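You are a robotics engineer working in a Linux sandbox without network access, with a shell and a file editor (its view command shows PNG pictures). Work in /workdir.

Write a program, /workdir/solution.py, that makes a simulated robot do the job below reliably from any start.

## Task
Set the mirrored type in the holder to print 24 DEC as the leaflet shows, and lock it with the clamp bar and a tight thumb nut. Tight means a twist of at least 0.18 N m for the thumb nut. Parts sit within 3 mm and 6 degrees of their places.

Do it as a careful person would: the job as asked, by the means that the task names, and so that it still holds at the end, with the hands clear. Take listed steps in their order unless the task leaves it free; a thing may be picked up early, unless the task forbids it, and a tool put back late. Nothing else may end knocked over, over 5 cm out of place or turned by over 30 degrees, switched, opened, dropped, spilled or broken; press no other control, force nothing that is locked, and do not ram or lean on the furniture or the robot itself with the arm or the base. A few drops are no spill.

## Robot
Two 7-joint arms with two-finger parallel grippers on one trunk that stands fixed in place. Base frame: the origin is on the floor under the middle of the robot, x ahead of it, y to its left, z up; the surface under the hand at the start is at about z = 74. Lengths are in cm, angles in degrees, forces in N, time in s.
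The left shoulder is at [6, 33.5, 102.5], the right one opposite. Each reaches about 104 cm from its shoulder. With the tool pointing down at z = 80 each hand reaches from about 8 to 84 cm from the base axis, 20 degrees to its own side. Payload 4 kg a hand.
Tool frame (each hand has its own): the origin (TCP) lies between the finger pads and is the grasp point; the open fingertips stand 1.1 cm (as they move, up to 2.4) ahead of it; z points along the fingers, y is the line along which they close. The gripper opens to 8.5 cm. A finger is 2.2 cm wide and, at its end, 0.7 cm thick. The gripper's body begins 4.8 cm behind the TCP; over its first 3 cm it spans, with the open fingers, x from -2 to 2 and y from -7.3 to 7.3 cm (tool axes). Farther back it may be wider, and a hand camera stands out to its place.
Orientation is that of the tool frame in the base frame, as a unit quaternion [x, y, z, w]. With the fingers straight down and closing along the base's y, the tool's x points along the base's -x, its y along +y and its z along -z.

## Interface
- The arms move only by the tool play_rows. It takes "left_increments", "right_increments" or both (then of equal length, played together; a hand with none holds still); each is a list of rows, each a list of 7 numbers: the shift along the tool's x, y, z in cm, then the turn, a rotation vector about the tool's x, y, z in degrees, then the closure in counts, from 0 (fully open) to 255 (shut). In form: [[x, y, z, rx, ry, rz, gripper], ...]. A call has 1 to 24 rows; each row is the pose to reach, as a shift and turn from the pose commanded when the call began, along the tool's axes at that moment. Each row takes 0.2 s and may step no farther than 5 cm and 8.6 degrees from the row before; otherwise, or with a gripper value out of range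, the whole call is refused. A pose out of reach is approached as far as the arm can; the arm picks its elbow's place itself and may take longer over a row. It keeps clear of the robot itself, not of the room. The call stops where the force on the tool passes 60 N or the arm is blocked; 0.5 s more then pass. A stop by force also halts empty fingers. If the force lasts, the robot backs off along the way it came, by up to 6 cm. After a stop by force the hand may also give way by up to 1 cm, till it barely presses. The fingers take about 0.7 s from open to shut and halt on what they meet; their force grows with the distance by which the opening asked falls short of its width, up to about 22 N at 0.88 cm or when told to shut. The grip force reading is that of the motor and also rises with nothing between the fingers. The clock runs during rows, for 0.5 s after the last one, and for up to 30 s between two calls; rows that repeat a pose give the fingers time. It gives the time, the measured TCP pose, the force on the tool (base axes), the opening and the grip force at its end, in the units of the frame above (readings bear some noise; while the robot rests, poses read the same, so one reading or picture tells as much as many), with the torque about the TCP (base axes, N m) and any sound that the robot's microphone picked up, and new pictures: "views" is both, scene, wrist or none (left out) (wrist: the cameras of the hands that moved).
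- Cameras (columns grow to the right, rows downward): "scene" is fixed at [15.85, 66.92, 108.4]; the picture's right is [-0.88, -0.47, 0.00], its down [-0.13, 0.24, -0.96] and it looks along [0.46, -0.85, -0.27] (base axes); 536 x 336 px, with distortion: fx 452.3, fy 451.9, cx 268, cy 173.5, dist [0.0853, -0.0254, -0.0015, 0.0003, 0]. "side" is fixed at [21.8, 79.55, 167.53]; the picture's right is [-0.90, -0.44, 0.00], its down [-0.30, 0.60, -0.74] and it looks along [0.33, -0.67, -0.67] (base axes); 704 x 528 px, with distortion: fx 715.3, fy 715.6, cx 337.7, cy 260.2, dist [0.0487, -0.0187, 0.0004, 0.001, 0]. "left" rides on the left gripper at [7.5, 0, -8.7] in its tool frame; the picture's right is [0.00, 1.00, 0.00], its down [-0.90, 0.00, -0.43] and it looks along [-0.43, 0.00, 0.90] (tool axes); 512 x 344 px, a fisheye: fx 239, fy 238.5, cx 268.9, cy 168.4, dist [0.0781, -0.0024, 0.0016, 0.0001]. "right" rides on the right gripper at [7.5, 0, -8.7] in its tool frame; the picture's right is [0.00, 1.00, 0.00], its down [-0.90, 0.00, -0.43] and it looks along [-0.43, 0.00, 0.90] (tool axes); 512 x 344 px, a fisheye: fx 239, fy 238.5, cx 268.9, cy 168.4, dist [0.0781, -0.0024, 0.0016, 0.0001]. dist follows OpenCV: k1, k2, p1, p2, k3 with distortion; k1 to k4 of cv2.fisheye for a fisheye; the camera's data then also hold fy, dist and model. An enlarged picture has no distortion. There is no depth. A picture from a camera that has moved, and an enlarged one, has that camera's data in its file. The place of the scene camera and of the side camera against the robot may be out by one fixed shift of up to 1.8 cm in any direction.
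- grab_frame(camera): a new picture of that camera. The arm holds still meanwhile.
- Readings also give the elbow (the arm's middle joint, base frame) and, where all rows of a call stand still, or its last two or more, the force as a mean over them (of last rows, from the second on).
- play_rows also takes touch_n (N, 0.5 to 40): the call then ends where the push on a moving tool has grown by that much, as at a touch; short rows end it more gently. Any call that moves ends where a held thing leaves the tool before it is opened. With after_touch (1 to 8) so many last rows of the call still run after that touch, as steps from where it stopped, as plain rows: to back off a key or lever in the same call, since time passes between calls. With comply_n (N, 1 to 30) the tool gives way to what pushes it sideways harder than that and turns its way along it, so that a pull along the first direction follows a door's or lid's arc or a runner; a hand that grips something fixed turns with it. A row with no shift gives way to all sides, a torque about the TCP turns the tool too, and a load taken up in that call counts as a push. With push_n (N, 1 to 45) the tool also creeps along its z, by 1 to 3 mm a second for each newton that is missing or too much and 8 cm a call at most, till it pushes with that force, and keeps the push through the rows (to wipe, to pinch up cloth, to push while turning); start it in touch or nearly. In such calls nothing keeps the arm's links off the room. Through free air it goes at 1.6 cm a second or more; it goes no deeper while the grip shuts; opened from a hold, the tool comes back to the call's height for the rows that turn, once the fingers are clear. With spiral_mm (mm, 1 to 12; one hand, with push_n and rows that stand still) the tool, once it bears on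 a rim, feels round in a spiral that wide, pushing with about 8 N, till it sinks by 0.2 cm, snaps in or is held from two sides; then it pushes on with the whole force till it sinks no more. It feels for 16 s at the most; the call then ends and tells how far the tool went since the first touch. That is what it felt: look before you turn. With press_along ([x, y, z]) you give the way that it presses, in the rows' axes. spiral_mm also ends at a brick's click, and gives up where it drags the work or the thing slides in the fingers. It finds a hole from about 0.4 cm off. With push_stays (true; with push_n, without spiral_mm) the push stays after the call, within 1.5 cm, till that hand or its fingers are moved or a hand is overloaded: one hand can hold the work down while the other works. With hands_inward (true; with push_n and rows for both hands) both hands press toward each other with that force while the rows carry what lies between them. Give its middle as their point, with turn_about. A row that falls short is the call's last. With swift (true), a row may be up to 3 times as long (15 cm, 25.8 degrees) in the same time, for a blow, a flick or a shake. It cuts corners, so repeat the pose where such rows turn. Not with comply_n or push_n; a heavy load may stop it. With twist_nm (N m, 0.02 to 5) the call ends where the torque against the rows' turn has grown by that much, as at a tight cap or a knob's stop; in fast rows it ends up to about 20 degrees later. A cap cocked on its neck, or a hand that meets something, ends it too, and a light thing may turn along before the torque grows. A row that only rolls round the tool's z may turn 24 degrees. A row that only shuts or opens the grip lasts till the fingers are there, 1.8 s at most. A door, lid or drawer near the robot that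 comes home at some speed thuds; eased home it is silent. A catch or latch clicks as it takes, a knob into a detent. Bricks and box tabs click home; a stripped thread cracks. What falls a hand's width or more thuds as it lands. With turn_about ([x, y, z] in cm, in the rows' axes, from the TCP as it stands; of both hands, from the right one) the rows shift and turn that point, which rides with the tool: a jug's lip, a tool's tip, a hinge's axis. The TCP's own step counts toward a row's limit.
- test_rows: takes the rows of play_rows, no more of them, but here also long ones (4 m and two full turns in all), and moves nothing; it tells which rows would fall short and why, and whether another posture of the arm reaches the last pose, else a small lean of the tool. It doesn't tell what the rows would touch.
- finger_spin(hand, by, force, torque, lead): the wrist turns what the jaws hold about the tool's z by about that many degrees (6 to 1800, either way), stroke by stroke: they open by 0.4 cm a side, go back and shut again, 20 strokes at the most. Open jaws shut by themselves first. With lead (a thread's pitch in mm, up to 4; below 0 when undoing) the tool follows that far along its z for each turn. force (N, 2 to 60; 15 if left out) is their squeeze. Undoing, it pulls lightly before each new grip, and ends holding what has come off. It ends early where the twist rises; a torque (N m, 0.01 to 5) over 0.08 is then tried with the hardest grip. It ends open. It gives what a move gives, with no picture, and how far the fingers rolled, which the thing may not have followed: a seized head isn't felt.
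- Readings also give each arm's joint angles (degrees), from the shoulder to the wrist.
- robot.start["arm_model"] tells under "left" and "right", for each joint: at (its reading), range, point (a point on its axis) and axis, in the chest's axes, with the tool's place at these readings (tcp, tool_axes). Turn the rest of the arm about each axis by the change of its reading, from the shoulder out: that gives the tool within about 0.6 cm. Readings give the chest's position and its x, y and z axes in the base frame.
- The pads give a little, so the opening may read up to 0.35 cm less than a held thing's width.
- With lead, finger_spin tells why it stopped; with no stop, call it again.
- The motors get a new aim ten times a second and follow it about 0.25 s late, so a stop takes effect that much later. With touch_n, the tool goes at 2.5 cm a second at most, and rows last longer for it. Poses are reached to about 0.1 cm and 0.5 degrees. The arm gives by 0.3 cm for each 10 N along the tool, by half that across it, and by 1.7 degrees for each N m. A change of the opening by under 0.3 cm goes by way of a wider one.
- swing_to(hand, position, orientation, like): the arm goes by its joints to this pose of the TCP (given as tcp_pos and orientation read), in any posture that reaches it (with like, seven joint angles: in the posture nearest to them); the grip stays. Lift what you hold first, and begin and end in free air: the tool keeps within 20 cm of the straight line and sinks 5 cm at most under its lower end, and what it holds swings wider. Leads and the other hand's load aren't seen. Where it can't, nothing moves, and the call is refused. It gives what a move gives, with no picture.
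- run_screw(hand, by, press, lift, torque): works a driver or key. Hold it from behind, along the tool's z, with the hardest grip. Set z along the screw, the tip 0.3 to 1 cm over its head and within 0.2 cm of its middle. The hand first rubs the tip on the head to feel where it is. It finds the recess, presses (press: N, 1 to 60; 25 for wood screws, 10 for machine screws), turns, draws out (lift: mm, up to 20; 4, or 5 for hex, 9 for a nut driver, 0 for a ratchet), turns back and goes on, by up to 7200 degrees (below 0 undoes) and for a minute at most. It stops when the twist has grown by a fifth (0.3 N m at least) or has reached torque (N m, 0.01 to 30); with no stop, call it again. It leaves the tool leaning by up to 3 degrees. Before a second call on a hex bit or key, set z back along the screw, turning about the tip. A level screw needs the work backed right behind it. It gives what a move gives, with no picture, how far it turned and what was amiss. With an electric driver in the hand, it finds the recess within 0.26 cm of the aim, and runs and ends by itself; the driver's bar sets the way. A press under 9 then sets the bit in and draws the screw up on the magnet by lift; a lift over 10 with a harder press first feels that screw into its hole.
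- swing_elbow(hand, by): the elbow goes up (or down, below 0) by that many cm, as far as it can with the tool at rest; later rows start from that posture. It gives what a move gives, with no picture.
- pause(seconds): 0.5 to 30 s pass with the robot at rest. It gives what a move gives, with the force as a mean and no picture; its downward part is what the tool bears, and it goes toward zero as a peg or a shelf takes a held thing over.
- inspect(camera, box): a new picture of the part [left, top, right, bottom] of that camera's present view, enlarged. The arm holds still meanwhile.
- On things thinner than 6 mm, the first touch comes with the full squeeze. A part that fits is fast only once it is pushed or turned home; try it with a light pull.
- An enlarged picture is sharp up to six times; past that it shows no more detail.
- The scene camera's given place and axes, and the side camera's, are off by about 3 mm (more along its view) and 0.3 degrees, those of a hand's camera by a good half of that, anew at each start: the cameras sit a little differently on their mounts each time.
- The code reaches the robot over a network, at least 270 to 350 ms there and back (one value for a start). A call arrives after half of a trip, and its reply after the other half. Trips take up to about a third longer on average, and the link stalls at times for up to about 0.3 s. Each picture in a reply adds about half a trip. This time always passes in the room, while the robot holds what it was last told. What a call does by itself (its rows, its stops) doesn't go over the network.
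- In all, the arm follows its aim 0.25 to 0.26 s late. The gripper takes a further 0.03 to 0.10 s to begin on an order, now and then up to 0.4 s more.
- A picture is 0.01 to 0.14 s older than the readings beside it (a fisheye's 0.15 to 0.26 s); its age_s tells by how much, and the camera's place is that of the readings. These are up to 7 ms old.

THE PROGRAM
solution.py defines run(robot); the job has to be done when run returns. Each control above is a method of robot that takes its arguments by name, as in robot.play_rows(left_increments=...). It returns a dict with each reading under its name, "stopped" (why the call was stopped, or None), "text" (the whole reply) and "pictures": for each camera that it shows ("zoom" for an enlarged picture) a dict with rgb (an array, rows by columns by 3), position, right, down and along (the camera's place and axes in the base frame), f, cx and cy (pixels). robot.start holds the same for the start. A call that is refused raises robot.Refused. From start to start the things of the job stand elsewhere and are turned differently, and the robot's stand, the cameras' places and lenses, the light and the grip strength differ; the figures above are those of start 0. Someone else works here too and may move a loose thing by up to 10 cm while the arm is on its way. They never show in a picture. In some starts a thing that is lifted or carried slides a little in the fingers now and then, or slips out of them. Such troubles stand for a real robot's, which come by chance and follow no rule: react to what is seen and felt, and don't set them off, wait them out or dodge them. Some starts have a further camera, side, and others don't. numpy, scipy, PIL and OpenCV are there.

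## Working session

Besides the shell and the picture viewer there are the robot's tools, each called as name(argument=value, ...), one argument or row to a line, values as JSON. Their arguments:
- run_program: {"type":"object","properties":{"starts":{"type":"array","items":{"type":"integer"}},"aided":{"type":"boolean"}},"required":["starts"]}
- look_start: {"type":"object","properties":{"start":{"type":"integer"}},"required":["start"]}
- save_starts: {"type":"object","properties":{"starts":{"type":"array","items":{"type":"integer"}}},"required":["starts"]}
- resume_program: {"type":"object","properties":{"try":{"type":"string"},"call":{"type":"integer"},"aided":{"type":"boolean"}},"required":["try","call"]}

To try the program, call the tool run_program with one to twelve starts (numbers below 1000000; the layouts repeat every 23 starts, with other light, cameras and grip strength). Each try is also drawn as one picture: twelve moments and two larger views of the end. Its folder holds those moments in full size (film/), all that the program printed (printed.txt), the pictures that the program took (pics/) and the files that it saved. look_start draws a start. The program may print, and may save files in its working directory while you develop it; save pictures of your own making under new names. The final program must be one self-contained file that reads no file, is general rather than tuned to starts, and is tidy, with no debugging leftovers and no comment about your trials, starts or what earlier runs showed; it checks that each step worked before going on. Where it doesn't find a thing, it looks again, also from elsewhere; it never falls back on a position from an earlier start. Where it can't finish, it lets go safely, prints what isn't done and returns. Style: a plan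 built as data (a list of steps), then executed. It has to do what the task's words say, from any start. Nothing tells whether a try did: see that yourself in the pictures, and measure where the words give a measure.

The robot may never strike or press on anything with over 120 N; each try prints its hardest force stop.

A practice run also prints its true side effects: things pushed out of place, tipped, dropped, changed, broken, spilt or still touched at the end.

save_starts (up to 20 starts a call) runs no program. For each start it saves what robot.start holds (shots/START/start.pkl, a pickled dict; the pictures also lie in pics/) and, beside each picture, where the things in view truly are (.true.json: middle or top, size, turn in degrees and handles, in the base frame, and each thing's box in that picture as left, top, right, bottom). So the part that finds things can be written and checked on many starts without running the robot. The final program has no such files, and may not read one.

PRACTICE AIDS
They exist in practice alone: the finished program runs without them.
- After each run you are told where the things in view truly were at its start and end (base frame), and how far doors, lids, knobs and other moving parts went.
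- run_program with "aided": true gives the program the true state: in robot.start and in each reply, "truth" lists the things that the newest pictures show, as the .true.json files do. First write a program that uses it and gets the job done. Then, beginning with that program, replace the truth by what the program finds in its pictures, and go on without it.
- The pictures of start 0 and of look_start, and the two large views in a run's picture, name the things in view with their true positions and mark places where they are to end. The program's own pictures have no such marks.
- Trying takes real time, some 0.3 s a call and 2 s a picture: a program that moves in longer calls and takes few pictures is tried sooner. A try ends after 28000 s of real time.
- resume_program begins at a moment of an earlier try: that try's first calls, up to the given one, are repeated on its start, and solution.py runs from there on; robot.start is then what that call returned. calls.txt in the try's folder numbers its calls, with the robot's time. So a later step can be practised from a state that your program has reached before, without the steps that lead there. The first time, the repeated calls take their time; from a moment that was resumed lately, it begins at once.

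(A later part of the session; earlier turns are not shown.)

```bash
cd /workdir && ls && wc -l src/*.py && cat dev/build.sh && cat src/1_geometry.py src/2_shapes.py
```

```text
dev
mont.py
pics
runs
shots
solution.py
src
start0
tmp
   80 src/1_geometry.py
  131 src/2_shapes.py
   75 src/3_parts.py
  268 src/4_vision.py
  179 src/5_arm.py
  214 src/6_scene.py
  176 src/7_looks.py
  183 src/8_grips.py
  416 src/9_job.py
 1722 total
#!/bin/bash
cd /workdir; cat src/[1-9]*.py dev/hook.py $1 > solution.py; python -c "import ast;ast.parse(open('solution.py').read())"
"""Set the date type 24 DEC in its holder and lock it with the clamp bar and the thumb nut.

Lengths are in cm and angles in degrees. A pose is a 4 x 4 matrix in the base frame.
"""
from collections import deque, namedtuple
from functools import lru_cache
from itertools import islice, product

import cv2
import numpy as np
from numpy.linalg import inv, norm
from scipy.spatial.transform import Rotation

X, Y, Z = np.eye(3)
TABLE = 74.0


class Mishap(Exception):
    """A step went wrong in a way that another try may mend."""


# ---------------------------------------------------------------- geometry

def shift(*offset):
    pose = np.eye(4)
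    pose[:3, 3] = np.ravel(offset)
    return pose


def turn(rotvec):
    pose = np.eye(4)
    pose[:3, :3] = cv2.Rodrigues(np.radians(np.asarray(rotvec, float)))[0]
    return pose


def rotvec_of(pose):
    return Rotation.from_matrix(pose[:3, :3]).as_rotvec(degrees=True)


def carry(pose, points):
    return np.asarray(points) @ pose[:3, :3].T + pose[:3, 3]


def unit(v):
    return v / np.maximum(norm(v, axis=-1, keepdims=True), 1e-9)


def angle(a, b):
    return np.degrees(np.arccos(np.clip(unit(a) @ unit(b), -1, 1)))


def swing(a, b):
    """The rotation vector of the shortest turn that takes direction a to b."""
    return unit(np.cross(a, b)) * angle(a, b)


def heading(degrees, lean=90.0):
    """The direction that leans this far from the vertical toward a compass heading."""
    a, b = np.radians([degrees, lean])
    return np.array([np.cos(a) * np.sin(b), np.sin(a) * np.sin(b), np.cos(b)])


def spin(pose):
    """A pose's turn alone."""
    return shift(-pose[:3, 3]) @ pose


def is_near(pose, other, distance, degrees):
    return norm((pose - other)[:3, 3]) < distance and norm(rotvec_of(pose @ inv(other))) < degrees


def grid(*axes):
    return np.stack(np.meshgrid(*axes, indexing="ij"), -1).reshape(-1, len(axes))


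def span(half, step):
    n = int(round(half / step))
    return np.arange(-n, n + 1) * step


# ---------------------------------------------------------------- shapes

PAINTS = ("beige", "red", "brass", "grey", "dark", "navy", "print", "any")
Prism = namedtuple("Prism", "outline low high paint bevel", defaults=("any", 0.0))


def oblong(x0, x1, y0, y1):
    return np.array([[x0, y0], [x1, y0], [x1, y1], [x0, y1]], float)


def polygon(x, y, radius, corners=12):
    a = (np.arange(corners) + 0.5) * 2 * np.pi / corners
    return np.c_[x + radius * np.cos(a), y + radius * np.sin(a)]


def stroke(a, b, radius):
    a, b = np.array(a), np.array(b)
    arc = np.arctan2(*(b - a)[::-1]) + np.radians([-90, -45, 0, 45, 90])
    cap = radius * np.c_[np.cos(arc), np.sin(arc)]
    return np.vstack([b + cap, a - cap])


class Solid:
    """A union of convex prisms."""

    def __init__(self, prisms):
        self.prisms = prisms
        self.corners = [np.array([[*p, z] for z in (q.low, q.high) for p in q.outline]) for q in prisms]
        self.planes = np.zeros((len(prisms), max(len(q.outline) for q in prisms) + 2, 4))
        for planes, q in zip(self.planes, prisms):
            along = unit(np.roll(q.outline, -1, 0) - q.outline)
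            out = np.c_[along[:, 1], -along[:, 0], 0 * along[:, 0]]
            planes[:] = 0, 0, 1, -q.high
            planes[-1] = 0, 0, -1, q.low
            planes[:len(out)] = np.c_[out, -(out[:, :2] * q.outline).sum(1)]
        self.hull = np.vstack(self.corners)
        self.middle = (self.hull.min(0) + self.hull.max(0)) / 2
        self.radius = norm(self.hull - self.middle, axis=1).max()

    def _heights(self, points):
        flat = self.planes.reshape(-1, 4)
        return (points @ flat[:, :3].T + flat[:, 3]).reshape(len(points), *self.planes.shape[:2])

    def gaps(self, points):
        """How far each point lies outside each prism."""
        return self._heights(points).max(2)

    def hides(self, points, eye):
        start = self._heights(points)
        rate = self._heights(eye[None]) - start
        crossing = -start / np.where(abs(rate) < 1e-9, 1e-9, rate)
        enter = np.where(rate < 0, crossing, 0).max(2)
        leave = np.where(rate >= 0, crossing, 1).min(2)
        return (enter < leave).any(1)

    def rims(self, pitch):
        """Points along all edges, with the normals of the two faces that meet there."""
        rows = []
        for index, (q, planes, corners) in enumerate(zip(self.prisms, self.planes, self.corners)):
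            n = len(q.outline)
            for i in range(n):
                j, side = (i + 1) % n, planes[i, :3]
                for a, b, other in ((i, j, -Z), (n + i, n + j, Z), (j, n + j, planes[j, :3])):
                    count = int(norm(corners[b] - corners[a]) / pitch + (0.618 * (i + 1)) % 1)
                    for t in (np.arange(count) + 0.5) / max(count, 1):
                        rows.append([*(corners[a] + t * (corners[b] - corners[a])), *side, *other, index])
        rows = np.array(rows)
        return rows[:, :3], rows[:, 3:6], rows[:, 6:9], rows[:, 9].astype(int)


class Shape(Solid):
    """A solid with the edges and the painted spots by which it is told in a picture."""

    def __init__(self, prisms, pitch):
        super().__init__(prisms)
        paints = np.array([PAINTS.index(q.paint) for q in prisms])
        points, first, second, owner = self.rims(pitch)
        self.smooth = (first * second).sum(1) > 0.6
        bare, real = [], np.zeros(len(points), bool)
        for face, other in ((first, second), (second, first)):
            over = self.gaps(points + 0.01 * (face + other))
            under = self.gaps(points + 0.01 * (other - face)).min(1)
            bare.append(self.gaps(points + 0.01 * (face - other * ~self.smooth[:, None])).min(1) > 0)
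            other_paint = (over.min(1) < 0) & (paints[over.argmin(1)] != paints[owner])
            real |= bare[-1] & (other_paint | (over.min(1) > 0) & ((under > 0) | self.smooth))
        self.points, self.smooth = points[real], self.smooth[real]
        self.normals = np.stack([first, second], 1)[real]
        self.bare = np.stack(bare, 1)[real]
        self.bevel = np.array([q.bevel for q in prisms])[owner][real]
        self.red = (paints == PAINTS.index("red"))[owner][real]
        self.spots, self.spot_normals, self.spot_paints = self._spots(paints, pitch)

    def _spots(self, paints, pitch):
        rows, rng = [], np.random.default_rng(0)
        for q, planes, corners, paint in zip(self.prisms, self.planes, self.corners, paints):
            n = len(q.outline)
            faces = [(corners[[i, (i + 1) % n, n + (i + 1) % n, n + i]], planes[i, :3]) for i in range(n)]
            for face, normal in faces + [(corners[:n], -Z), (corners[n:], Z)]:
                middle = face.mean(0)
                a, b = face - middle, np.roll(face, -1, 0) - middle
                areas = norm(np.cross(a, b), axis=1) / 2
                count = int(areas.sum() / pitch ** 2 * (1.0 if q.paint == "red" else 0.5) + 0.3)
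                k = rng.choice(len(face), count, p=areas / areas.sum())
                t, r = rng.random((2, count, 1))
                spots = middle + 0.9 * np.sqrt(r) * (t * a[k] + (1 - t) * b[k]) + 0.01 * normal
                rows += [[*p, *normal, paint] for p in spots if q.paint != "any"]
        rows = np.array(rows).reshape(-1, 7)
        rows = rows[self.gaps(rows[:, :3]).min(1) > 0]
        return rows[:, :3], rows[:, 3:6], rows[:, 6].astype(int)

    def edges_from(self, eye):
        """The edge points that show from this eye, their outward directions, and which of them border red."""
        sight = unit(eye - self.points)
        facing = np.einsum("ijk,ik->ij", self.normals, sight)
        outline = facing.prod(1) < 0
        shown = ((facing > 0.02) & self.bare).any(1) & (outline | ~(self.smooth | self.red))
        normals, sight, facing = self.normals[shown], sight[shown], facing[shown]
        corner = normals.sum(1)
        outward = unit(np.cross(np.cross(normals[:, 0], normals[:, 1]), sight))
        outward[(outward * corner).sum(1) < 0] *= -1
        bulge = np.where(outline[shown, None], outward, unit(corner))
        points = self.points[shown] + self.bevel[shown, None] * (bulge - corner)
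        free = ~self.hides(self.points[shown] + 0.02 * ((facing > 0)[:, :, None] * normals).sum(1), eye)
        return points[free], outward[free], self.red[shown][free]

    def spots_from(self, eye):
        shown = (unit(eye - self.spots) * self.spot_normals).sum(1) > 0.2
        shown[shown] = ~self.hides(self.spots[shown], eye)
        return self.spots[shown], self.spot_paints[shown]
```

```bash
cd /workdir && cat src/3_parts.py src/4_vision.py
```

```text
# The mirrored glyphs as lines, seen from above with the block's foot at the top.
GLYPHS = {
    "2": [[(0.6, 0.58), (0.36, 0.92), (-0.3, 0.92), (-0.6, 0.58), (-0.6, 0.2), (0.6, -0.72), (0.6, -0.92),
           (-0.6, -0.92)]],
    "4": [[(-0.37, -0.92), (-0.37, 0.92), (0.6, -0.35), (-0.65, -0.35)]],
    "5": [[(-0.58, 0.92), (0.48, 0.92), (0.53, 0.18), (-0.27, 0.18), (-0.6, -0.12), (-0.6, -0.6), (-0.27, -0.92),
           (0.33, -0.92), (0.6, -0.68)]],
    "6": [[(-0.48, 0.92), (0.12, 0.92), (0.6, 0.35), (0.6, -0.6), (0.27, -0.92), (-0.27, -0.92), (-0.6, -0.6),
           (-0.6, -0.18), (-0.27, 0.12), (0.6, 0.12)]],
    "A": [[(-0.6, -0.92), (0, 0.92), (0.6, -0.92)], [(-0.4, -0.4), (0.4, -0.4)]],
    "C": [[(-0.6, 0.63), (-0.27, 0.92), (0.26, 0.92), (0.6, 0.5), (0.6, -0.5), (0.26, -0.92), (-0.27, -0.92),
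           (-0.6, -0.63)]],
    "D": [[(0.6, 0.92), (-0.05, 0.92), (-0.6, 0.45), (-0.6, -0.45), (-0.05, -0.92), (0.6, -0.92), (0.6, 0.92)]],
    "E": [[(-0.6, 0.92), (0.6, 0.92), (0.6, -0.92), (-0.6, -0.92)], [(0.6, 0), (-0.36, 0)]],
    "N": [[(-0.6, 0.92), (-0.6, -0.92), (0.6, 0.92), (0.6, -0.92)]],
}
BODY = Prism(oblong(-1.1, 1.1, -1.2, 1.2), 0, 2.8, "beige", 0.1)
FOOT = Prism(oblong(-1.05, 1.05, 1.0, 1.8), 0, 0.92, "beige", 0.1)
SPACER = [BODY._replace(high=2.4, paint="grey"), FOOT._replace(paint="grey")]
BAR = [Prism(oblong(-6.58, 6.58, -1.89, 1.89), 0, 1.08, "brass")] + [Prism(polygon(x, 0, 0.36), 1, 1.1) for x in (-5, 0, 5)]
NUT = [Prism(polygon(0, 0, 1.4), 1.45, 2.7, "red", 0.03), Prism(polygon(0, 0, 0.69), 0, 1.45),
       Prism(polygon(0, 0, 0.35), 2.6, 2.72)]
MAT = [Prism(oblong(-9.5, 9.5, -7.5, 7.5), 0, 0.6, "navy")]
LEAFLET = [Prism(oblong(-21, 21, 0, 29.7), -0.3, 0, "print")]

# The holder's frame lies on the table under the stud, with x along the row and y toward the back.
FLOOR, SHELF, STUD_TOP, ROW_Y = 1.6, 2.55, 4.78, -3.18
HOLDER = [
    Prism(oblong(-7.96, 7.96, -5.55, -4.53), 0, SHELF, "dark"),
    Prism(oblong(-7.96, 7.96, -1.18, 1.84), 0, SHELF, "dark"),
    Prism(oblong(-7.96, -6.78, -4.53, -1.18), 0, SHELF, "dark"),
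    Prism(oblong(6.78, 7.96, -4.53, -1.18), 0, SHELF, "dark"),
    Prism(oblong(-6.78, 6.78, -4.53, -1.18), 0, FLOOR, "dark"),
    Prism(oblong(-10.2, 10.2, -3.03, -0.65), 0, 0.26, "dark"),
    Prism(polygon(0, 0, 0.3), SHELF, STUD_TOP, "any", 0.1),
    Prism(polygon(-5, 0, 0.3), SHELF, 3.15, "any", 0.1),
    Prism(polygon(5, 0, 0.3), SHELF, 3.15, "any", 0.1),
]


def type_block(glyph):
    lines = [pair for line in GLYPHS[glyph] for pair in zip(line, line[1:])]
    return [BODY, FOOT] + [Prism(stroke(a, b, 0.15), 2.8, 3.0, "red") for a, b in lines]


def tip_ahead(width):
    """How far the fingertips stand ahead of the TCP at this opening."""
    return np.sqrt(32.66 - (width / 2 - 0.6) ** 2) - 3.29


class Bulk(Solid):
    """A solid with points on its edges, for telling how near it comes to another."""

    def __init__(self, prisms, pitch):
        super().__init__(prisms)
        self.skin = np.vstack([self.hull, self.rims(pitch)[0]])


@lru_cache(None)
def hand_bulk(width):
    """The fingers, and the rest of the hand, in the tool frame."""
    inner, tip = width / 2, tip_ahead(width)

    def pair(half, near, far, low, high):
        return [Prism(oblong(-half, half, *sorted((s * near, s * far))), low, high) for s in (-1, 1)]

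    fingers = pair(1.1, inner, inner + 0.7, tip - 3.8, tip) + pair(0.75, inner + 0.7, inner + 1.35, tip - 3.8, tip - 0.55)
    rest = pair(1.45, inner, inner + 3.1, tip - 6, tip - 3.8) + [
        Prism(oblong(-2, 2, -7.4, 7.4), -10.5, -3.6),
        Prism(polygon(0, 0, 4.6, 8), -31, -10.3),
        Prism(oblong(-5.4, -2.8, -1.9, 1.9), -15, -8.4),
        Prism(oblong(4, 10.2, -2.5, 2.5), -24, -8.3)]
    return Bulk(fingers, 0.4), Bulk(rest, 2.5)


# ---------------------------------------------------------------- vision

SLANTS = 8  # edge directions told apart in a search


def ramp(value, low, high):
    return np.clip((value - low) / (high - low), 0, 1)


def blur(image, sigma):
    return cv2.GaussianBlur(image.astype(np.float32), (0, 0), sigma)


def sample(image, pixels):
    pixels = np.asarray(pixels, np.float32)
    return cv2.remap(image, pixels[..., 0], pixels[..., 1], cv2.INTER_LINEAR, borderMode=cv2.BORDER_REPLICATE)


def paints_of(tones):
    """How well each pixel goes with each paint, from its lightness, redness and yellowness against the table."""
    light, a, b = cv2.split(tones)
    red, brass = ramp(a - 0.5 * b, 0.35, 0.75), ramp(b - 0.5 * a, 0.5, 0.8)
    grey = ramp(abs(a), 0.16, 0.08) * ramp(abs(b + 0.03), 0.16, 0.09)
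    beige = ramp(b, 0.1, 0.18) * (1 - red) * (1 - brass)
    printed = ramp(blur(abs(light - blur(light, 5)), 5), 0.02, 0.05)
    return np.stack([beige, red, brass, grey, grey * ramp(light, 0, -0.2), ramp(b, -0.14, -0.22), printed])


def edges_of(tones):
    """Each pixel's edge, as a complex number: its strength from 0 to 1 and twice its direction."""
    slope = (cv2.Sobel(tones, -1, 1, 0) + 1j * cv2.Sobel(tones, -1, 0, 1)) / 8
    return (slope ** 2).sum(2) / ((abs(slope) ** 2).sum(2) + 0.025 ** 2)


class View:
    """An undistorted picture with its camera."""

    def __init__(self, picture, camera, white, target):
        rgb = picture["rgb"]
        self.camera, self.target = camera, target
        self.f, self.centre = picture["f"], np.array([picture["cx"], picture["cy"]])
        self.size = np.array(rgb.shape[1::-1])
        self.scale = self.f / norm(target - self.eye)
        self.grain = max(0.7, 0.25 * self.scale ** 0.4)
        light = np.log((blur(rgb, self.grain) + 12) / (white + 12)).astype(np.float32)
        r, g, b = cv2.split(np.where(rgb >= 250, light.max(2, keepdims=True), light))
        self.tones = cv2.merge([g, 2 * (r - g), 2 * (g - b)])
        self.paints = paints_of(self.tones)
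        self.near_red = cv2.dilate(self.paints[PAINTS.index("red")], np.ones((5, 5)))
        self.free = np.ones(g.shape, np.uint8)
        self.screens = []
        self.coarse = {}

    @property
    def eye(self):
        return self.camera[:3, 3]

    def project(self, points):
        local = carry(inv(self.camera), points)
        return self.f * local[..., :2] / np.maximum(local[..., 2:], 0.1) + self.centre

    def spot(self, pixel, height):
        """The point at this height that a pixel shows."""
        ray = self.camera[:3, :3] @ np.r_[(pixel - self.centre) / self.f, 1]
        return self.eye + ray * (height - self.eye[2]) / min(ray[2], -1e-3)

    def cover(self, bodies):
        """The mask of what convex bodies, each given by its corners, cover in the picture."""
        mask = np.zeros_like(self.free)
        for corners in bodies:
            cv2.fillConvexPoly(mask, cv2.convexHull(np.clip(self.project(corners), -2e4, 2e4).astype(np.int32)), 1)
        return mask

    def shows(self, pixels):
        cell = np.clip(np.round(pixels).astype(int), 0, self.size - 1)
        return ((pixels > 3) & (pixels < self.size - 4)).all(-1) & (self.free[cell[..., 1], cell[..., 0]] > 0)

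    def sees(self, points):
        seen = self.shows(self.project(points))
        for solid, pose in self.screens:
            seen[seen] = ~solid.hides(carry(inv(pose), points[seen]), carry(inv(pose), self.eye))
        return seen

    def cues(self, cell):
        """Maps, from -1 to 1 and in cells of this size, of each paint and each slant of edge; 0 where hidden."""
        if cell not in self.coarse:
            zoom = min(1.0, 1 / (cell * self.scale))
            tones, free, *paints = (cv2.resize(image, None, fx=zoom, fy=zoom, interpolation=cv2.INTER_AREA)
                                    for image in (self.tones, self.free, *self.paints))
            edge, seen = edges_of(tones), cv2.erode(free, np.ones((3, 3)), borderValue=0)
            edges = [abs(edge) * ramp(np.cos(np.angle(edge) - 2 * np.pi * k / SLANTS), 0.5, 0.9) for k in range(SLANTS)]
            maps = paints + [cv2.dilate(slant, np.ones((3, 3))) for slant in edges]
            self.coarse[cell] = zoom, np.stack([(2 * blur(m, 0.8) - 1) * seen for m in maps])
        return self.coarse[cell]


def patches(view, paint, thickness, area):
    """The middles of the patches of a paint that are at least so thick and so large."""
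    mask = (view.paints[PAINTS.index(paint)] > 0.5) * view.free
    mask = cv2.morphologyEx(mask, cv2.MORPH_OPEN, np.ones((int(thickness * view.scale) | 1,) * 2))
    _, _, stats, middles = cv2.connectedComponentsWithStats(mask)
    middles = middles[1:][stats[1:, cv2.CC_STAT_AREA] > area * view.scale ** 2]
    return [view.spot(middle, TABLE + 2.5) for middle in middles]


def grey_squares(view, side=2.3, cell=0.16):
    """The middles of the cubes that would show the grey, about level squares in a picture: the spacer is one."""
    axis = span(min(26, 400 / view.scale), cell)
    plan = (grid(axis, axis, [0]) + [*view.target[:2], TABLE + 2.6]).reshape(len(axis), len(axis), 3)
    pixels = view.project(plan)
    edge = edges_of(sample(blur(view.tones, 0.4 * cell * view.scale), pixels)) * view.shows(pixels)
    cells = span(side, cell) + 1j * span(side, cell)[:, None]
    squareness = 0
    for slant in np.exp(1j * np.radians(np.arange(0, 90, 10))):
        sides = []
        for normal in slant * 1j ** np.arange(4):
            local = cells / normal
            kernel = np.exp(-0.5 * ((local.real - side / 2) / 0.15) ** 2) * (abs(local.imag) < 0.42 * side)
            sides.append(np.maximum(cv2.filter2D((edge / normal ** 2).real, -1, kernel / kernel.sum()), 0))
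        squareness = np.maximum(squareness, np.prod(sides, 0) ** 0.1)
    pale = view.paints[PAINTS.index("grey")] * ramp(view.tones[..., 0], -0.5, -0.3)
    heat = squareness * blur(sample(pale, pixels), 0.4 / cell)
    peaks = (heat == cv2.dilate(heat, np.ones((13, 13)))) & (heat > 0.63)
    return list(plan[peaks][np.argsort(-heat[peaks])] - 1.2 * Z)


def busiest_dark(view, cell=0.2):
    """Where dark grey things show the most edges: the holder, if it is in the picture."""
    zoom, cues = view.cues(cell)
    heat = blur((cues[-SLANTS:].max(0) > -0.3) * np.maximum(cues[PAINTS.index("dark")], 0), 3.5 / cell)
    return [view.spot(np.array(cv2.minMaxLoc(heat)[3]) / zoom, TABLE + 2)] if heat.max() > 0.1 else []


def search(shape, view, point, ground, paint, turns, spread, cell):
    """Score the shape in each turn, resting on the ground with its paint near the line of sight to the point.

    Gives each turn's best score and pose.
    """
    ray = unit(point - view.eye)
    facing = np.einsum("ijk,ok->oij", shape.normals, -ray @ turns)
    edge_shown = ((facing > 0.05) & shape.bare).any(2) & ((facing.prod(2) < 0) | ~shape.smooth) & ~shape.red
    spot_shown = -ray @ turns @ shape.spot_normals.T > 0.25
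    cue = spot_shown & (shape.spot_paints == PAINTS.index(paint))
    useful = cue.sum(1) >= 0.25 * cue.sum(1).max()
    turns, cue, shown = turns[useful], cue[useful], np.c_[spot_shown, edge_shown][useful]
    middle = np.einsum("oij,oj->oi", turns, cue @ shape.spots / cue.sum(1, keepdims=True))
    height = ground - (turns[:, 2] @ shape.hull.T).min(1) + middle[:, 2]
    origins = view.eye + ray * ((height - view.eye[2]) / ray[2])[:, None] - middle
    axes = view.camera[:3, :3]
    points = (np.vstack([shape.spots, shape.points]) @ turns.transpose(0, 2, 1) + (origins - view.eye)[:, None]) @ axes
    along = np.cross(shape.normals[:, 0], shape.normals[:, 1]) @ turns.transpose(0, 2, 1) @ axes
    rims = points[:, len(shape.spots):]
    along = along[..., :2] - along[..., 2:] * rims[..., :2] / rims[..., 2:]
    slants = np.round(np.arctan2(along[..., 0], -along[..., 1]) * SLANTS / np.pi).astype(int) % SLANTS
    layers = np.c_[np.tile(shape.spot_paints, (len(turns), 1)), len(view.paints) + slants][shown]
    zoom, cues = view.cues(cell)
    lens = np.diag([view.f * zoom, view.f * zoom, 1])
    lens[:2, 2] = (view.centre + 0.5) * zoom
    points, firsts = (lens @ points[shown].T).astype(np.float32, order="C"), np.cumsum(shown.sum(1)) - shown.sum(1)
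    offsets, scores = grid(span(spread, 2 * cell), span(spread, 2 * cell), [0]), []
    for offset in (offsets @ axes @ lens.T).astype(np.float32):
        moved = points + offset[:, None]
        column, row = (np.clip(moved[k] / np.maximum(moved[2], 0.1), 0, cues.shape[2 - k] - 1).astype(int) for k in (0, 1))
        scores.append(np.add.reduceat(cues.take((layers * cues.shape[1] + row) * cues.shape[2] + column), firsts))
    poses = np.tile(np.eye(4), (len(turns), 1, 1))
    poses[:, :3, :3], poses[:, :3, 3] = turns, origins + offsets[np.argmax(scores, 0)]
    return np.max(scores, 0) / (shown.sum(1) + 20), poses


Match = namedtuple("Match", "points pull miss weight")


def match_edges(shape, pose, view, reach):
    """For each edge point in sight: how far off the nearest edge in the picture is, and along what direction."""
    points, pull, red = shape.edges_from(carry(inv(pose), view.eye))
    points, pull = carry(pose, points), pull @ pose[:3, :3].T
    shown = view.sees(points)
    points, pull, red, pixels = points[shown], pull[shown], red[shown], view.project(points[shown])
    if not len(points):
        return Match(points, pull, np.zeros(0), np.zeros(0))
    across = unit(view.project(points + 0.01 * np.cross(pull, unit(points - view.eye))) - pixels)[:, ::-1] * [1, -1]
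    scale = ((view.project(points + 0.01 * pull) - pixels) * across).sum(1) / 0.01
    across, scale = across * np.sign(scale)[:, None], abs(scale) + 1e-6
    steps = span(min(np.ceil(reach * scale.max()) + 2, 60), 1.0)
    line = pixels[:, None] + steps[:, None] * across[:, None]
    aside = 1.5 * view.grain * across[:, None, ::-1] * [1, -1]
    profile = sum(sample(view.tones, line + k * aside) for k in (-1, 0, 1)) / 3
    change, near_red = np.gradient(profile, axis=1), sample(view.near_red, line)
    slope = np.where(red[:, None], np.maximum(-change[..., 1], 0) * near_red, norm(change, axis=2) * (1 - near_red))
    left, mid, right = slope[:, :-2], slope[:, 1:-1], slope[:, 2:]
    offset = (steps[1:-1] + 0.5 * (left - right) / np.minimum(left - 2 * mid + right, -1e-9)) / scale[:, None]
    strength = mid ** 2 / (mid ** 2 + 0.015 ** 2) * ((mid >= left) & (mid > right) & view.shows(line[:, 1:-1]))
    appeal = strength * mid ** 0.5 * np.exp(-1.5 * np.minimum(abs(offset) / reach, 4) ** 2)
    best = np.arange(len(points)), appeal.argmax(1)
    return Match(points, pull, np.clip(offset[best], -2 * reach, 2 * reach), strength[best])


def levers(match, origin):
    """How a small shift and a small turn about the origin move each edge point along its pull."""
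    return np.c_[match.pull, np.cross(match.points - origin, match.pull)]


def robust_step(rows, miss, weight, reach, stiffness, strain):
    step = np.zeros(rows.shape[1])
    for _ in range(4):
        w = weight / (1 + ((miss - rows @ step) / (0.4 * reach)) ** 2) ** 2
        step = np.linalg.solve((rows.T * w) @ rows + stiffness + 0.05 * np.eye(len(step)),
                               (rows.T * w) @ miss - stiffness @ strain)
    return step


def nudged(pose, step, origin):
    return shift(origin + step[:3]) @ turn(np.degrees(step[3:])) @ shift(-origin) @ pose


def strain_of(pose, rest, point):
    return np.r_[carry(pose, point) - carry(rest, point), np.radians(rotvec_of(pose @ inv(rest)))]


def fit(shape, pose, views, reaches, stiffness):
    """Draw the shape's edges onto those in the pictures, held to the given pose by springs of this stiffness."""
    rest = pose
    for reach in reaches:
        origin = carry(pose, shape.middle)
        match = Match(*map(np.concatenate, zip(*(match_edges(shape, pose, view, reach) for view in views))))
        strain = strain_of(pose, rest, shape.middle)
        pose = nudged(pose, robust_step(levers(match, origin), match.miss, match.weight, reach, stiffness, strain), origin)
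    return pose


def rate(shape, pose, view, within, paint_weight=1.0):
    """How well the picture bears out the shape at this pose, from 0 to 1, and how much of the shape is in it."""
    match = match_edges(shape, pose, view, 2 * within)
    spots, paints = shape.spots_from(carry(inv(pose), view.eye))
    pixels, shown = view.project(carry(pose, spots)), view.sees(carry(pose, spots))
    if shown.sum() < 5 or len(match.miss) < 5:
        return 0.0, 0.0
    column, row = np.round(pixels[shown]).astype(int).T
    hits = view.paints[paints[shown], row, column]
    painted = np.prod([np.r_[hits[paints[shown] == paint], 1, 1].mean() for paint in set(paints[shown])])
    return painted ** paint_weight * np.mean(match.weight * np.exp(-0.5 * (match.miss / within) ** 2)), shown.mean()


def calibrate(shape, sightings, views):
    """Fit a shape that stands level on the table, and the camera's error on its mount, to views from one camera.

    The sightings are the poses at which each view alone puts the shape.
    """
    rough = np.median(sightings, 0)
    pose = rest = shift(*rough[:2, 3], TABLE) @ turn(rotvec_of(rough)[2] * Z)
    cameras, fix = [view.camera for view in views], np.eye(4)
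    stiffness = np.diag([0, 0, 20, 3e5, 3e5, 0] + [0.1] * 3 + [300] * 3)
    for reach, trust in ((0.15, 1.0), (0.3, 0.3), (0.2, 0.2), (0.15, 0.15), (0.1, 0.1), (0.08, 0.08), *[(0.06, 0.06)] * 2):
        rows, misses, weights = [], [], []
        for sighting, view in zip(sightings, views):
            match = match_edges(shape, sighting, view, reach)
            on_camera = levers(match, view.eye).reshape(-1, 2, 3) @ view.camera[:3, :3]
            apart = match.points - carry(pose @ inv(sighting), match.points)
            rows.append(np.c_[levers(match, pose[:3, 3]), -on_camera.reshape(-1, 6)])
            misses.append(match.miss + (apart * match.pull).sum(1))
            weights.append(match.weight)
        strain = np.r_[strain_of(pose, rest, 0 * Z), strain_of(fix, np.eye(4), 0 * Z)]
        step = robust_step(*map(np.concatenate, (rows, misses, weights)), trust, stiffness, strain)
        pose, fix = nudged(pose, step[:6], pose[:3, 3]), fix @ nudged(np.eye(4), step[6:], 0 * Z)
        sightings = [pose] * len(views)
        for view, camera in zip(views, cameras):
            view.camera = camera @ fix
    return pose, fix
```

```bash
cd /workdir && cat src/5_arm.py src/6_scene.py
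```

```text
# ---------------------------------------------------------------- arms

DOWN = turn(180 * Y)
CAMERA = shift(7.5, 0, -8.75) @ turn(-25.5 * Y) @ turn(90 * Z)
UPPER_ARM, FOREARM, WRIST_TO_TCP = 42.1, 31.4, 31.0
SHUT = 255
OUT_OF_REACH = "the pose is out of reach"
Posture = namedtuple("Posture", "stretch bend fold roll elbow")


def tool_turn(yaw, lean=(0, 0, 0)):
    return turn(lean) @ turn(yaw * Z) @ DOWN


def yaw_and_lean(pose):
    lean = swing(-Z, pose[:3, 2])
    level = turn(-lean) @ spin(pose) @ DOWN
    return np.degrees(np.arctan2(level[1, 0], level[0, 0])), lean


def line(start, goal, step):
    """Evenly spaced poses on the straight way from start to goal."""
    move, rotvec = (goal - start)[:3, 3], rotvec_of(goal @ inv(start))
    count = int(max(norm(move) / step, norm(rotvec) / 6)) + 1
    return [shift(start[:3, 3] + t * move) @ turn(t * rotvec) @ spin(start) for t in np.arange(1, count + 1) / count]


class Arm:
    """One arm: its moves, its grip and its camera."""

    def __init__(self, robot, side, scene):
        self.robot, self.side, self.scene = robot, side, scene
        start = robot.start
        self.shoulder = np.add(start["chest position"], start["arm_model"][side]["point"][1])
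        self.sign = np.sign(self.shoulder[1])
        self.parking = shift(42, 38 * self.sign, 100) @ tool_turn(90 * self.sign)
        self.missed = deque(maxlen=2)
        self.lens = start["pictures"][side]
        self.white = None
        self.camera_fix = np.eye(4)
        self.camera_shifts = {}
        self.closure = 0
        self.read(start)
        self.aim = self.pose

    def read(self, reply):
        self.pose = shift(reply[self.side + "_tcp_pos"])
        self.pose[:3, :3] = Rotation.from_quat(reply[self.side + "_orientation"]).as_matrix()
        self.width = reply[self.side + "_gripper_width"]
        self.elbow = np.array(reply[self.side + "_elbow"])
        self.force = np.array(reply.get(self.side + "_mean force", reply[self.side + "_ft_force"]))
        self.torque = np.array(reply[self.side + "_wrist_torque"])

    def posture(self, pose, elbow=None):
        """The arm at a pose, with the elbow at its highest. The fold is the tool's bend back toward the shoulder."""
        wrist = carry(pose, -WRIST_TO_TCP * Z)
        stretch, way = norm(wrist - self.shoulder), unit(wrist - self.shoulder)
        if elbow is None:
            along = min((UPPER_ARM ** 2 - FOREARM ** 2 + stretch ** 2) / (2 * stretch), UPPER_ARM)
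            elbow = self.shoulder + along * way + np.sqrt(UPPER_ARM ** 2 - along ** 2) * unit(Z - way[2] * way)
        forearm, way = unit(wrist - elbow) @ pose[:3, :3], way @ pose[:3, :3]
        fold = 90 - angle(forearm * (forearm @ way) - way, Z)
        return Posture(stretch, angle(forearm, Z), fold, np.degrees(np.arctan2(forearm[1], forearm[0])), elbow)

    def reaches(self, pose, spare=0.5):
        if any(is_near(pose, missed, 4, 20) for missed in self.missed):
            return False
        stretch, bend, fold, roll, _ = self.posture(pose)
        return 29 < stretch < UPPER_ARM + FOREARM - spare and bend < 110 and fold > 12 and abs(roll) < 150

    def outward(self, point):
        """The axis about which the tool leans to reach farther toward a point."""
        return np.cross(unit((point - self.shoulder) * [1, 1, 0]), Z)

    def rows(self, poses):
        steps = [inv(self.aim) @ pose for pose in poses]
        return {self.side + "_increments": [[*map(float, s[:3, 3]), *map(float, rotvec_of(s)), self.closure] for s in steps]}

    def play(self, poses, **how):
        """Go through the poses. Tells why the arm stopped short, or None."""
        for first in range(0, len(poses), 20):
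            batch = poses[first:first + 20]
            reply = self.robot.play_rows(**self.rows(batch), **how)
            self.read(reply)
            if reply["stopped"] or not is_near(self.pose, batch[-1], 1.0, 2.5):
                level = is_near(self.pose, batch[-1], np.inf, 0.8)
                self.aim = shift(self.pose[:3, 3]) @ spin(batch[-1] if level else self.pose)
                return reply["stopped"] or OUT_OF_REACH
            self.aim = batch[-1]
        return None

    def move(self, goal, step=2.5, **how):
        return self.play(line(self.aim, goal, step), **how)

    def settle(self, goal, within):
        """In free air, take out the small error with which the arm came to a pose. Tells why it stopped, or None."""
        for _ in range(4):
            miss, rotvec = (goal - self.pose)[:3, 3], rotvec_of(goal @ inv(self.pose))
            print("   settle", miss.round(2), rotvec.round(1))  # DEV
            if norm(rotvec) < 0.45:
                rotvec = 0 * rotvec
                if abs(miss[:2]).max() < within and abs(miss[2]) < 2 * within:
                    break
            stopped = self.move(shift(self.aim[:3, 3] + 0.9 * miss) @ turn(rotvec) @ spin(self.aim), 0.1, touch_n=6)
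            if stopped:
                return stopped
        self.aim = goal
        return None

    def feel_for_hole(self):
        """Press straight down and feel round in a spiral, till what the hand holds sinks."""
        self.play([self.aim] * 2, push_n=5, spiral_mm=4, press_along=[float(-v) for v in self.aim[2, :3]])

    def open_to(self, width):
        self.closure = int(np.clip(round((8.54 - width) / 0.03365), 0, SHUT))
        return self.play([self.aim] * 2)

    def shut(self):
        self.closure = SHUT
        return self.play([self.aim] * 3)

    def lifted(self, pose, load=()):
        """The pose raised till the hand and its load clear all that stands on the table."""
        points = np.vstack([bulk.hull for bulk in hand_bulk(3.0)] + [np.reshape(load, (-1, 3))])
        return shift(0, 0, max(0, self.scene.ceiling() - carry(pose, points)[:, 2].min())) @ pose

    def route(self, start, goal, load, detour):
        """Poses over the table from start to goal, turning the way that keeps the wrist within its range."""
        (yaw, lean), (end_yaw, end_lean) = yaw_and_lean(start), yaw_and_lean(goal)
        move, roll_now = (goal - start)[:3, 3], self.posture(self.pose, self.elbow).roll
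        routes = []
        for laps in (-1, 0, 1):
            twist = (end_yaw - yaw + 180) % 360 - 180 + 360 * laps
            count = int(max((norm(move) + 3 * detour) / 3.5, (abs(twist) + norm(end_lean - lean)) / 8)) + 1
            poses = [shift(start[:3, 3] + t * move - detour * np.sin(np.pi * t) * X)
                     @ tool_turn(yaw + t * twist, lean + t * (end_lean - lean)) for t in np.arange(1, count + 1) / count]
            rolls = np.unwrap([roll_now] + [self.posture(pose).roll for pose in poses], period=360)
            routes.append((abs(rolls[-1]), laps, poses))
        return [self.lifted(pose, load) for pose in min(routes)[2]]

    def raise_elbow(self):
        sag = self.posture(self.pose).elbow[2] - self.elbow[2]
        if sag > 2.5:
            self.read(self.robot.swing_elbow(hand=self.side, by=min(float(sag), 30)))

    def unwind(self):
        """Rise, and go by the joints to the parking pose, in a posture like that of the start."""
        self.move(shift(0, 0, max(0, TABLE + 26 - self.aim[2, 3])) @ self.aim, 0.5, touch_n=20)
        self.read(self.robot.swing_to(hand=self.side, position=self.parking[:3, 3].tolist(),
                                      orientation=Rotation.from_matrix(self.parking[:3, :3]).as_quat().tolist(),
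                                      like=list(self.robot.start[self.side + "_joint angles"])))
        self.aim = self.pose

    def picture(self, target, radius):
        """An enlarged view of what lies within the radius of a point.

        The camera's given place is steadier than the reading of the tool's, but off by a fixed shift.
        """
        sight = carry(inv(self.pose @ CAMERA), target)
        off, lens = np.radians(angle(sight, Z)), self.lens
        bent = off * (1 + sum(k * off ** (2 * i + 2) for i, k in enumerate(lens["dist"])))
        half, size = max(lens["f"] * np.arctan(radius / norm(sight)), 12), lens["rgb"].shape[1::-1]
        middle = np.clip([lens["cx"], lens["cy"]] + lens["f"] * bent * unit(sight[:2]), 0, size)
        box = [int(v) for s in (-1, 1) for v in np.clip(middle + s * half, 0, size)]
        picture = self.robot.inspect(camera=self.side, box=box)["pictures"]["zoom"]
        given = shift(picture["position"])
        given[:3, :3] = Rotation.from_matrix(np.c_[picture["right"], picture["down"], picture["along"]]).as_matrix()
        self.camera_shifts.setdefault(given.round(2).tobytes(), (given - self.pose @ CAMERA)[:3, 3])
        given = shift(-np.mean(list(self.camera_shifts.values()), 0)) @ given
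        self.pose = given @ inv(CAMERA)
        if self.white is None:
            self.white = np.median(picture["rgb"], axis=(0, 1))
        view = View(picture, given @ self.camera_fix, self.white, target)
        fingers, rest = hand_bulk(round(self.width, 1))
        view.free = 1 - view.cover(carry(self.pose, corners + 0.08 * np.sign(corners - corners.mean(0)))
                                   for corners in fingers.corners + rest.corners[:3])
        return view


# ---------------------------------------------------------------- finding things

def turns_of(rests, yaws):
    return np.array([(turn(yaw * Z) @ turn(rest))[:3, :3] for rest in rests for yaw in yaws])


UPRIGHT = [0 * Z]
LEANING = [16 * heading(way) for way in range(0, 360, 90)]
LYING = [90 * Y, -90 * Y, 90 * X, -108 * X]
RESTING = turns_of(UPRIGHT + LEANING + LYING + [66 * X, 180 * X], range(0, 360, 12))
ALL_ROUND = [heading(137.5 * k, np.degrees(np.arccos(z))) for k, z in enumerate(np.linspace(-0.995, 0.995, 200))]
ANY_TILT = turns_of([swing(way, Z) for way in ALL_ROUND], range(0, 360, 15))
BAR_TILTS = turns_of([rotvec_of(turn(pitch * Y) @ turn(roll * X))
                      for pitch, roll in product(span(24, 8), range(-60, 91, 30))], range(0, 180, 5))
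BLANK = "unread block"
PRISMS = {**{glyph: type_block(glyph) for glyph in GLYPHS}, BLANK: [BODY, FOOT], "spacer": SPACER, "nut": NUT,
          "bar": BAR, "holder": HOLDER, "mat": MAT, "leaflet": LEAFLET}
PITCH = {"bar": 0.35, "holder": 0.6, "mat": 1.2, "leaflet": 2.0}
SHAPES = {name: Shape(prisms, PITCH.get(name, 0.25)) for name, prisms in PRISMS.items()}

RELIEF = Prism(oblong(-0.8, 0.8, -1.1, 1.1), 2.8, 3.0)
BULKS = {name: Bulk([BODY, FOOT, RELIEF] if prisms[0] is BODY else prisms, PITCH.get(name, 0.4))
         for name, prisms in PRISMS.items()}

Kind = namedtuple("Kind", "names paint clues turns spread cell least")
RED = Kind([*GLYPHS, "nut"], "red", lambda view: patches(view, "red", 0, 0.3), RESTING, 0.16, 0.08, 0.45)
GREY = Kind(["spacer"], "grey", grey_squares, RESTING, 0.85, 0.07, 0.65)
BRASS = Kind(["bar"], "brass", lambda view: patches(view, "brass", 0.8, 10),
             turns_of(UPRIGHT + [90 * X], range(0, 180, 4)), 2.4, 0.15, 0.55)
BEIGE = Kind([BLANK], "beige", lambda view: patches(view, "beige", 1.4, 3), RESTING, 0.5, 0.08, 0.45)
STEEL = Kind(["holder"], "dark", busiest_dark, turns_of(UPRIGHT, range(0, 360, 4)), 5.0, 0.2, 0.6)
NAVY = Kind(["mat"], "navy", lambda view: patches(view, "navy", 2, 100), turns_of(UPRIGHT, range(0, 180, 4)), 6, 0.3, 0.6)
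PAPER = Kind(["leaflet"], "print", lambda view: [view.target], turns_of([63 * X], range(-120, -59, 3)), 22, 0.5, 0.55)
Thing = namedtuple("Thing", "name pose quality share")
REACHES = (0.4, 0.3, 0.2, 0.12, 0.08, 0.06)
VIEW_SLACK = np.diag([2, 2, 2, 300, 300, 300])  # two views of a thing can disagree by about a millimetre


def candidates(kind, view, point, ground):
    """A few things of this kind that may explain what the picture shows at the point."""
    guesses = []
    for name in kind.names:
        scores, poses = search(SHAPES[name], view, point, ground, kind.paint, kind.turns, kind.spread, kind.cell)
        guesses += [(score, name, pose) for score, pose in zip(scores, poses)]
    tried, things = [], []
    for _, name, pose in sorted(guesses, key=lambda guess: -guess[0])[:80]:
        if len(tried) < 5 and all(name != n or norm(rotvec_of(pose @ inv(p))) > 40 for n, p in tried):
            tried.append((name, pose))
            shape = SHAPES[name]
            stiffness = np.diag([0, 0, 1] + [shape.radius ** 3 * 0.1] * 2 + [0])
            pose = fit(shape, pose, [view], kind.cell * np.array([4, 3, 2, 2, 1.5, 1.2, 1]), stiffness)
            things.append(Thing(name, pose, *rate(shape, pose, view, 0.6 * kind.cell)))
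    return things


def recognise(kind, view, point, ground):
    return max(candidates(kind, view, point, ground), key=lambda thing: thing.quality)


def hunt(name, view, point):
    """Poses that a part may have near the line of sight to the point, if it lies at any tilt on other things."""
    turns, spread, cell = (BAR_TILTS, 4.0, 0.25) if name == "bar" else (ANY_TILT, 1.2, 0.15)
    kind = Kind([name], PRISMS[name][0].paint, None, turns, spread, cell, 0)
    return [thing.pose for height in (0, 1.5, 3, 4.5) for thing in candidates(kind, view, point, TABLE + height)]


def bears_glyph(name, pose, views):
    """Whether no other glyph goes better with the block at this pose."""
    def score(glyph):
        return sum(rate(SHAPES[glyph], pose, view, 0.05)[0] for view in views)

    print("   glyph", name, sorted([(round(float(score(glyph)), 2), glyph) for glyph in GLYPHS])[::-1][:3])  # DEV
    return score(name) > 0.97 * max(map(score, GLYPHS))


def lookalikes(name):
    """The turns after which a part may look much the same: a block's on its base, the spacer's onto any side."""
    group = "O" if name == "spacer" else "C4" if name in GLYPHS else "C1"
    return [shift(1.2 * Z) @ turn(way) @ shift(-1.2 * Z) for way in Rotation.create_group(group).as_rotvec(degrees=True)]


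def middle_of(thing):
    return carry(thing.pose, SHAPES[thing.name].middle)


def corners_of(thing):
    return carry(thing.pose, BULKS[thing.name].hull)


def has_paint(thing, paint):
    return any(prism.paint == paint for prism in PRISMS[thing.name])


def gap_between(bulk, pose, other, other_pose):
    """About how far apart two bodies are; below zero if they overlap."""
    relative = inv(other_pose) @ pose
    apart = norm(carry(relative, bulk.middle) - other.middle) - bulk.radius - other.radius
    if apart > 5:
        return apart
    return min(other.gaps(carry(relative, bulk.skin)).min(), bulk.gaps(carry(inv(relative), other.skin)).min())


class Scene:
    """What stands where on the table."""

    def __init__(self):
        self.things = []
        self.seated = set()
        self.in_doubt = False

    def get(self, name):
        return next((thing for thing in self.things if thing.name == name), None)

    def forget(self, name):
        self.things = [thing for thing in self.things if thing.name != name]
        self.seated.discard(name)

    def drop(self, old):
        self.things = [thing for thing in self.things if thing is not old]

    def clear(self, point, radius):
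        """Forget the loose things round a point."""
        self.things = [thing for thing in self.things if thing.name in (*self.seated, "mat", "leaflet")
                       or norm((middle_of(thing) - point)[:2]) > radius]

    def put(self, name, pose):
        new = Thing(name, pose, 1.0, 1.0)
        self.forget(name)
        self.things = [thing for thing in self.things
                       if thing.name != BLANK or norm(middle_of(thing) - middle_of(new)) > 1.5] + [new]

    def seat(self, name, pose):
        self.put(name, pose)
        self.seated.add(name)

    def add(self, new):
        """Take in a sighting, unless it is at odds with a better one."""
        def clashes(thing):
            apart = norm(middle_of(thing) - middle_of(new))
            if thing.name == new.name:
                return apart < {"mat": 10, BLANK: 1.5}.get(new.name, np.inf)
            return apart < 1.5 and not {thing.name, new.name} & {"mat", "holder"}

        def worth(thing):
            return thing.quality * thing.share * (0.5 if thing.name == BLANK else 1)

        if all(worth(thing) < worth(new) for thing in self.things if clashes(thing)):
            self.things = [thing for thing in self.things if not clashes(thing)] + [new]
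        elif new.name in GLYPHS:
            self.add(new._replace(name=BLANK))

    def is_new(self, view, point, paint):
        """Whether a patch of this paint lies on the table, and no thing that is known well accounts for it."""
        end = view.spot(view.project(point), TABLE)
        for thing in self.things:
            if (has_paint(thing, paint) and thing.share > 0.9 or thing.name == "leaflet"
                    or paint == "grey" and thing.name != "mat"):
                if BULKS[thing.name].hides(carry(inv(thing.pose), [end]), carry(inv(thing.pose), view.eye))[0]:
                    return False
        return 30 < point[0] < 89 and abs(point[1]) < 62

    def strays(self, view, name):
        """Where over the holder the part's paint shows most, apart from the things that are known; if it does."""
        paint, holder = PRISMS[name][0].paint, self.get("holder").pose
        heat = view.paints[PAINTS.index(paint)] * view.free
        heat = heat * (1 - view.cover(corners_of(thing) for thing in self.things if has_paint(thing, paint)))
        if paint == "grey":
            heat = heat * ramp(view.tones[..., 0], -0.6, 0.3)
        region = ((-8, 8), (-5.5, 1.8), (0, SHELF)) if paint == "grey" else ((-11, 11), (-8, 4), (0, 7))
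        _, most, _, pixel = cv2.minMaxLoc(blur(heat * view.cover([carry(holder, grid(*region))]), 0.6 * view.scale))
        return [view.spot(np.array(pixel), TABLE + 3)] if most > 0.25 else []

    def ceiling(self):
        """The height at which a hand clears all but the leaflet. A part that is in doubt may lie on top of the type."""
        tops = [corners_of(thing)[:, 2].max() for thing in self.things if thing.name != "leaflet"]
        return max(tops + [TABLE + (9 if self.in_doubt else STUD_TOP)]) + 1.2

    def ground(self, point):
        """The height on which a thing at this place most likely stands."""
        height = 0
        for thing in self.things:
            x, y, _ = carry(inv(thing.pose), point)
            if thing.name == "mat":
                height = max(height, 0.6 * ramp(max(abs(x) - 9.5, abs(y) - 7.5), 1, -1))
            elif thing.name == "holder" and abs(x) < 8 and abs(y + 2) < 3.7:
                height = max(height, FLOOR if abs(y - ROW_Y) < 1 else SHELF)
            elif thing.name == "bar" and "bar" in self.seated and abs(x) < 6.6 and abs(y) < 1.9:
                height = max(height, SHELF + 1.4)
        return TABLE + height

    def screen(self, view, name, pose):
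        """Tell the view what may hide parts of the named thing."""
        middle = carry(pose, SHAPES[name].middle)
        view.screens = [(BULKS[thing.name], thing.pose) for thing in self.things
                        if thing.name not in (name, "mat", "leaflet", BLANK) and norm(middle_of(thing) - middle) < 11]

    def track(self, name, guesses, views, stiffness=np.zeros((6, 6))):
        """The best fit of a part to the views, starting from each of the guesses. All views have to bear it out."""
        shape, fits = SHAPES[name], []
        for view in views:
            self.screen(view, name, guesses[0])
        for guess in guesses:
            pose = fit(shape, guess, views, REACHES, stiffness)
            ratings = [rate(shape, fit(shape, pose, [view], (0.12, 0.06), VIEW_SLACK), view, 0.05, 0.5) for view in views]
            ratings = [(quality, share) for quality, share in ratings if share > 0.25] or [(0, 0)]
            evidence = sum(len(match_edges(shape, pose, view, 0.1).miss) for view in views) ** 0.5
            fits.append((evidence * np.mean(ratings, 0)[0], len(fits), Thing(name, pose, *min(ratings))))
        return max(fits)[2]

    def room(self, bulk, pose, but=None):
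        """The gap between a body and the nearest thing, the table included. Loose things count as a little larger."""
        gaps = [gap_between(bulk, pose, BULKS[thing.name], thing.pose) - 0.25 * (thing.name not in self.seated)
                for thing in self.things if thing.name != but]
        return min(gaps + [carry(pose, bulk.hull)[:, 2].min() - TABLE])
```

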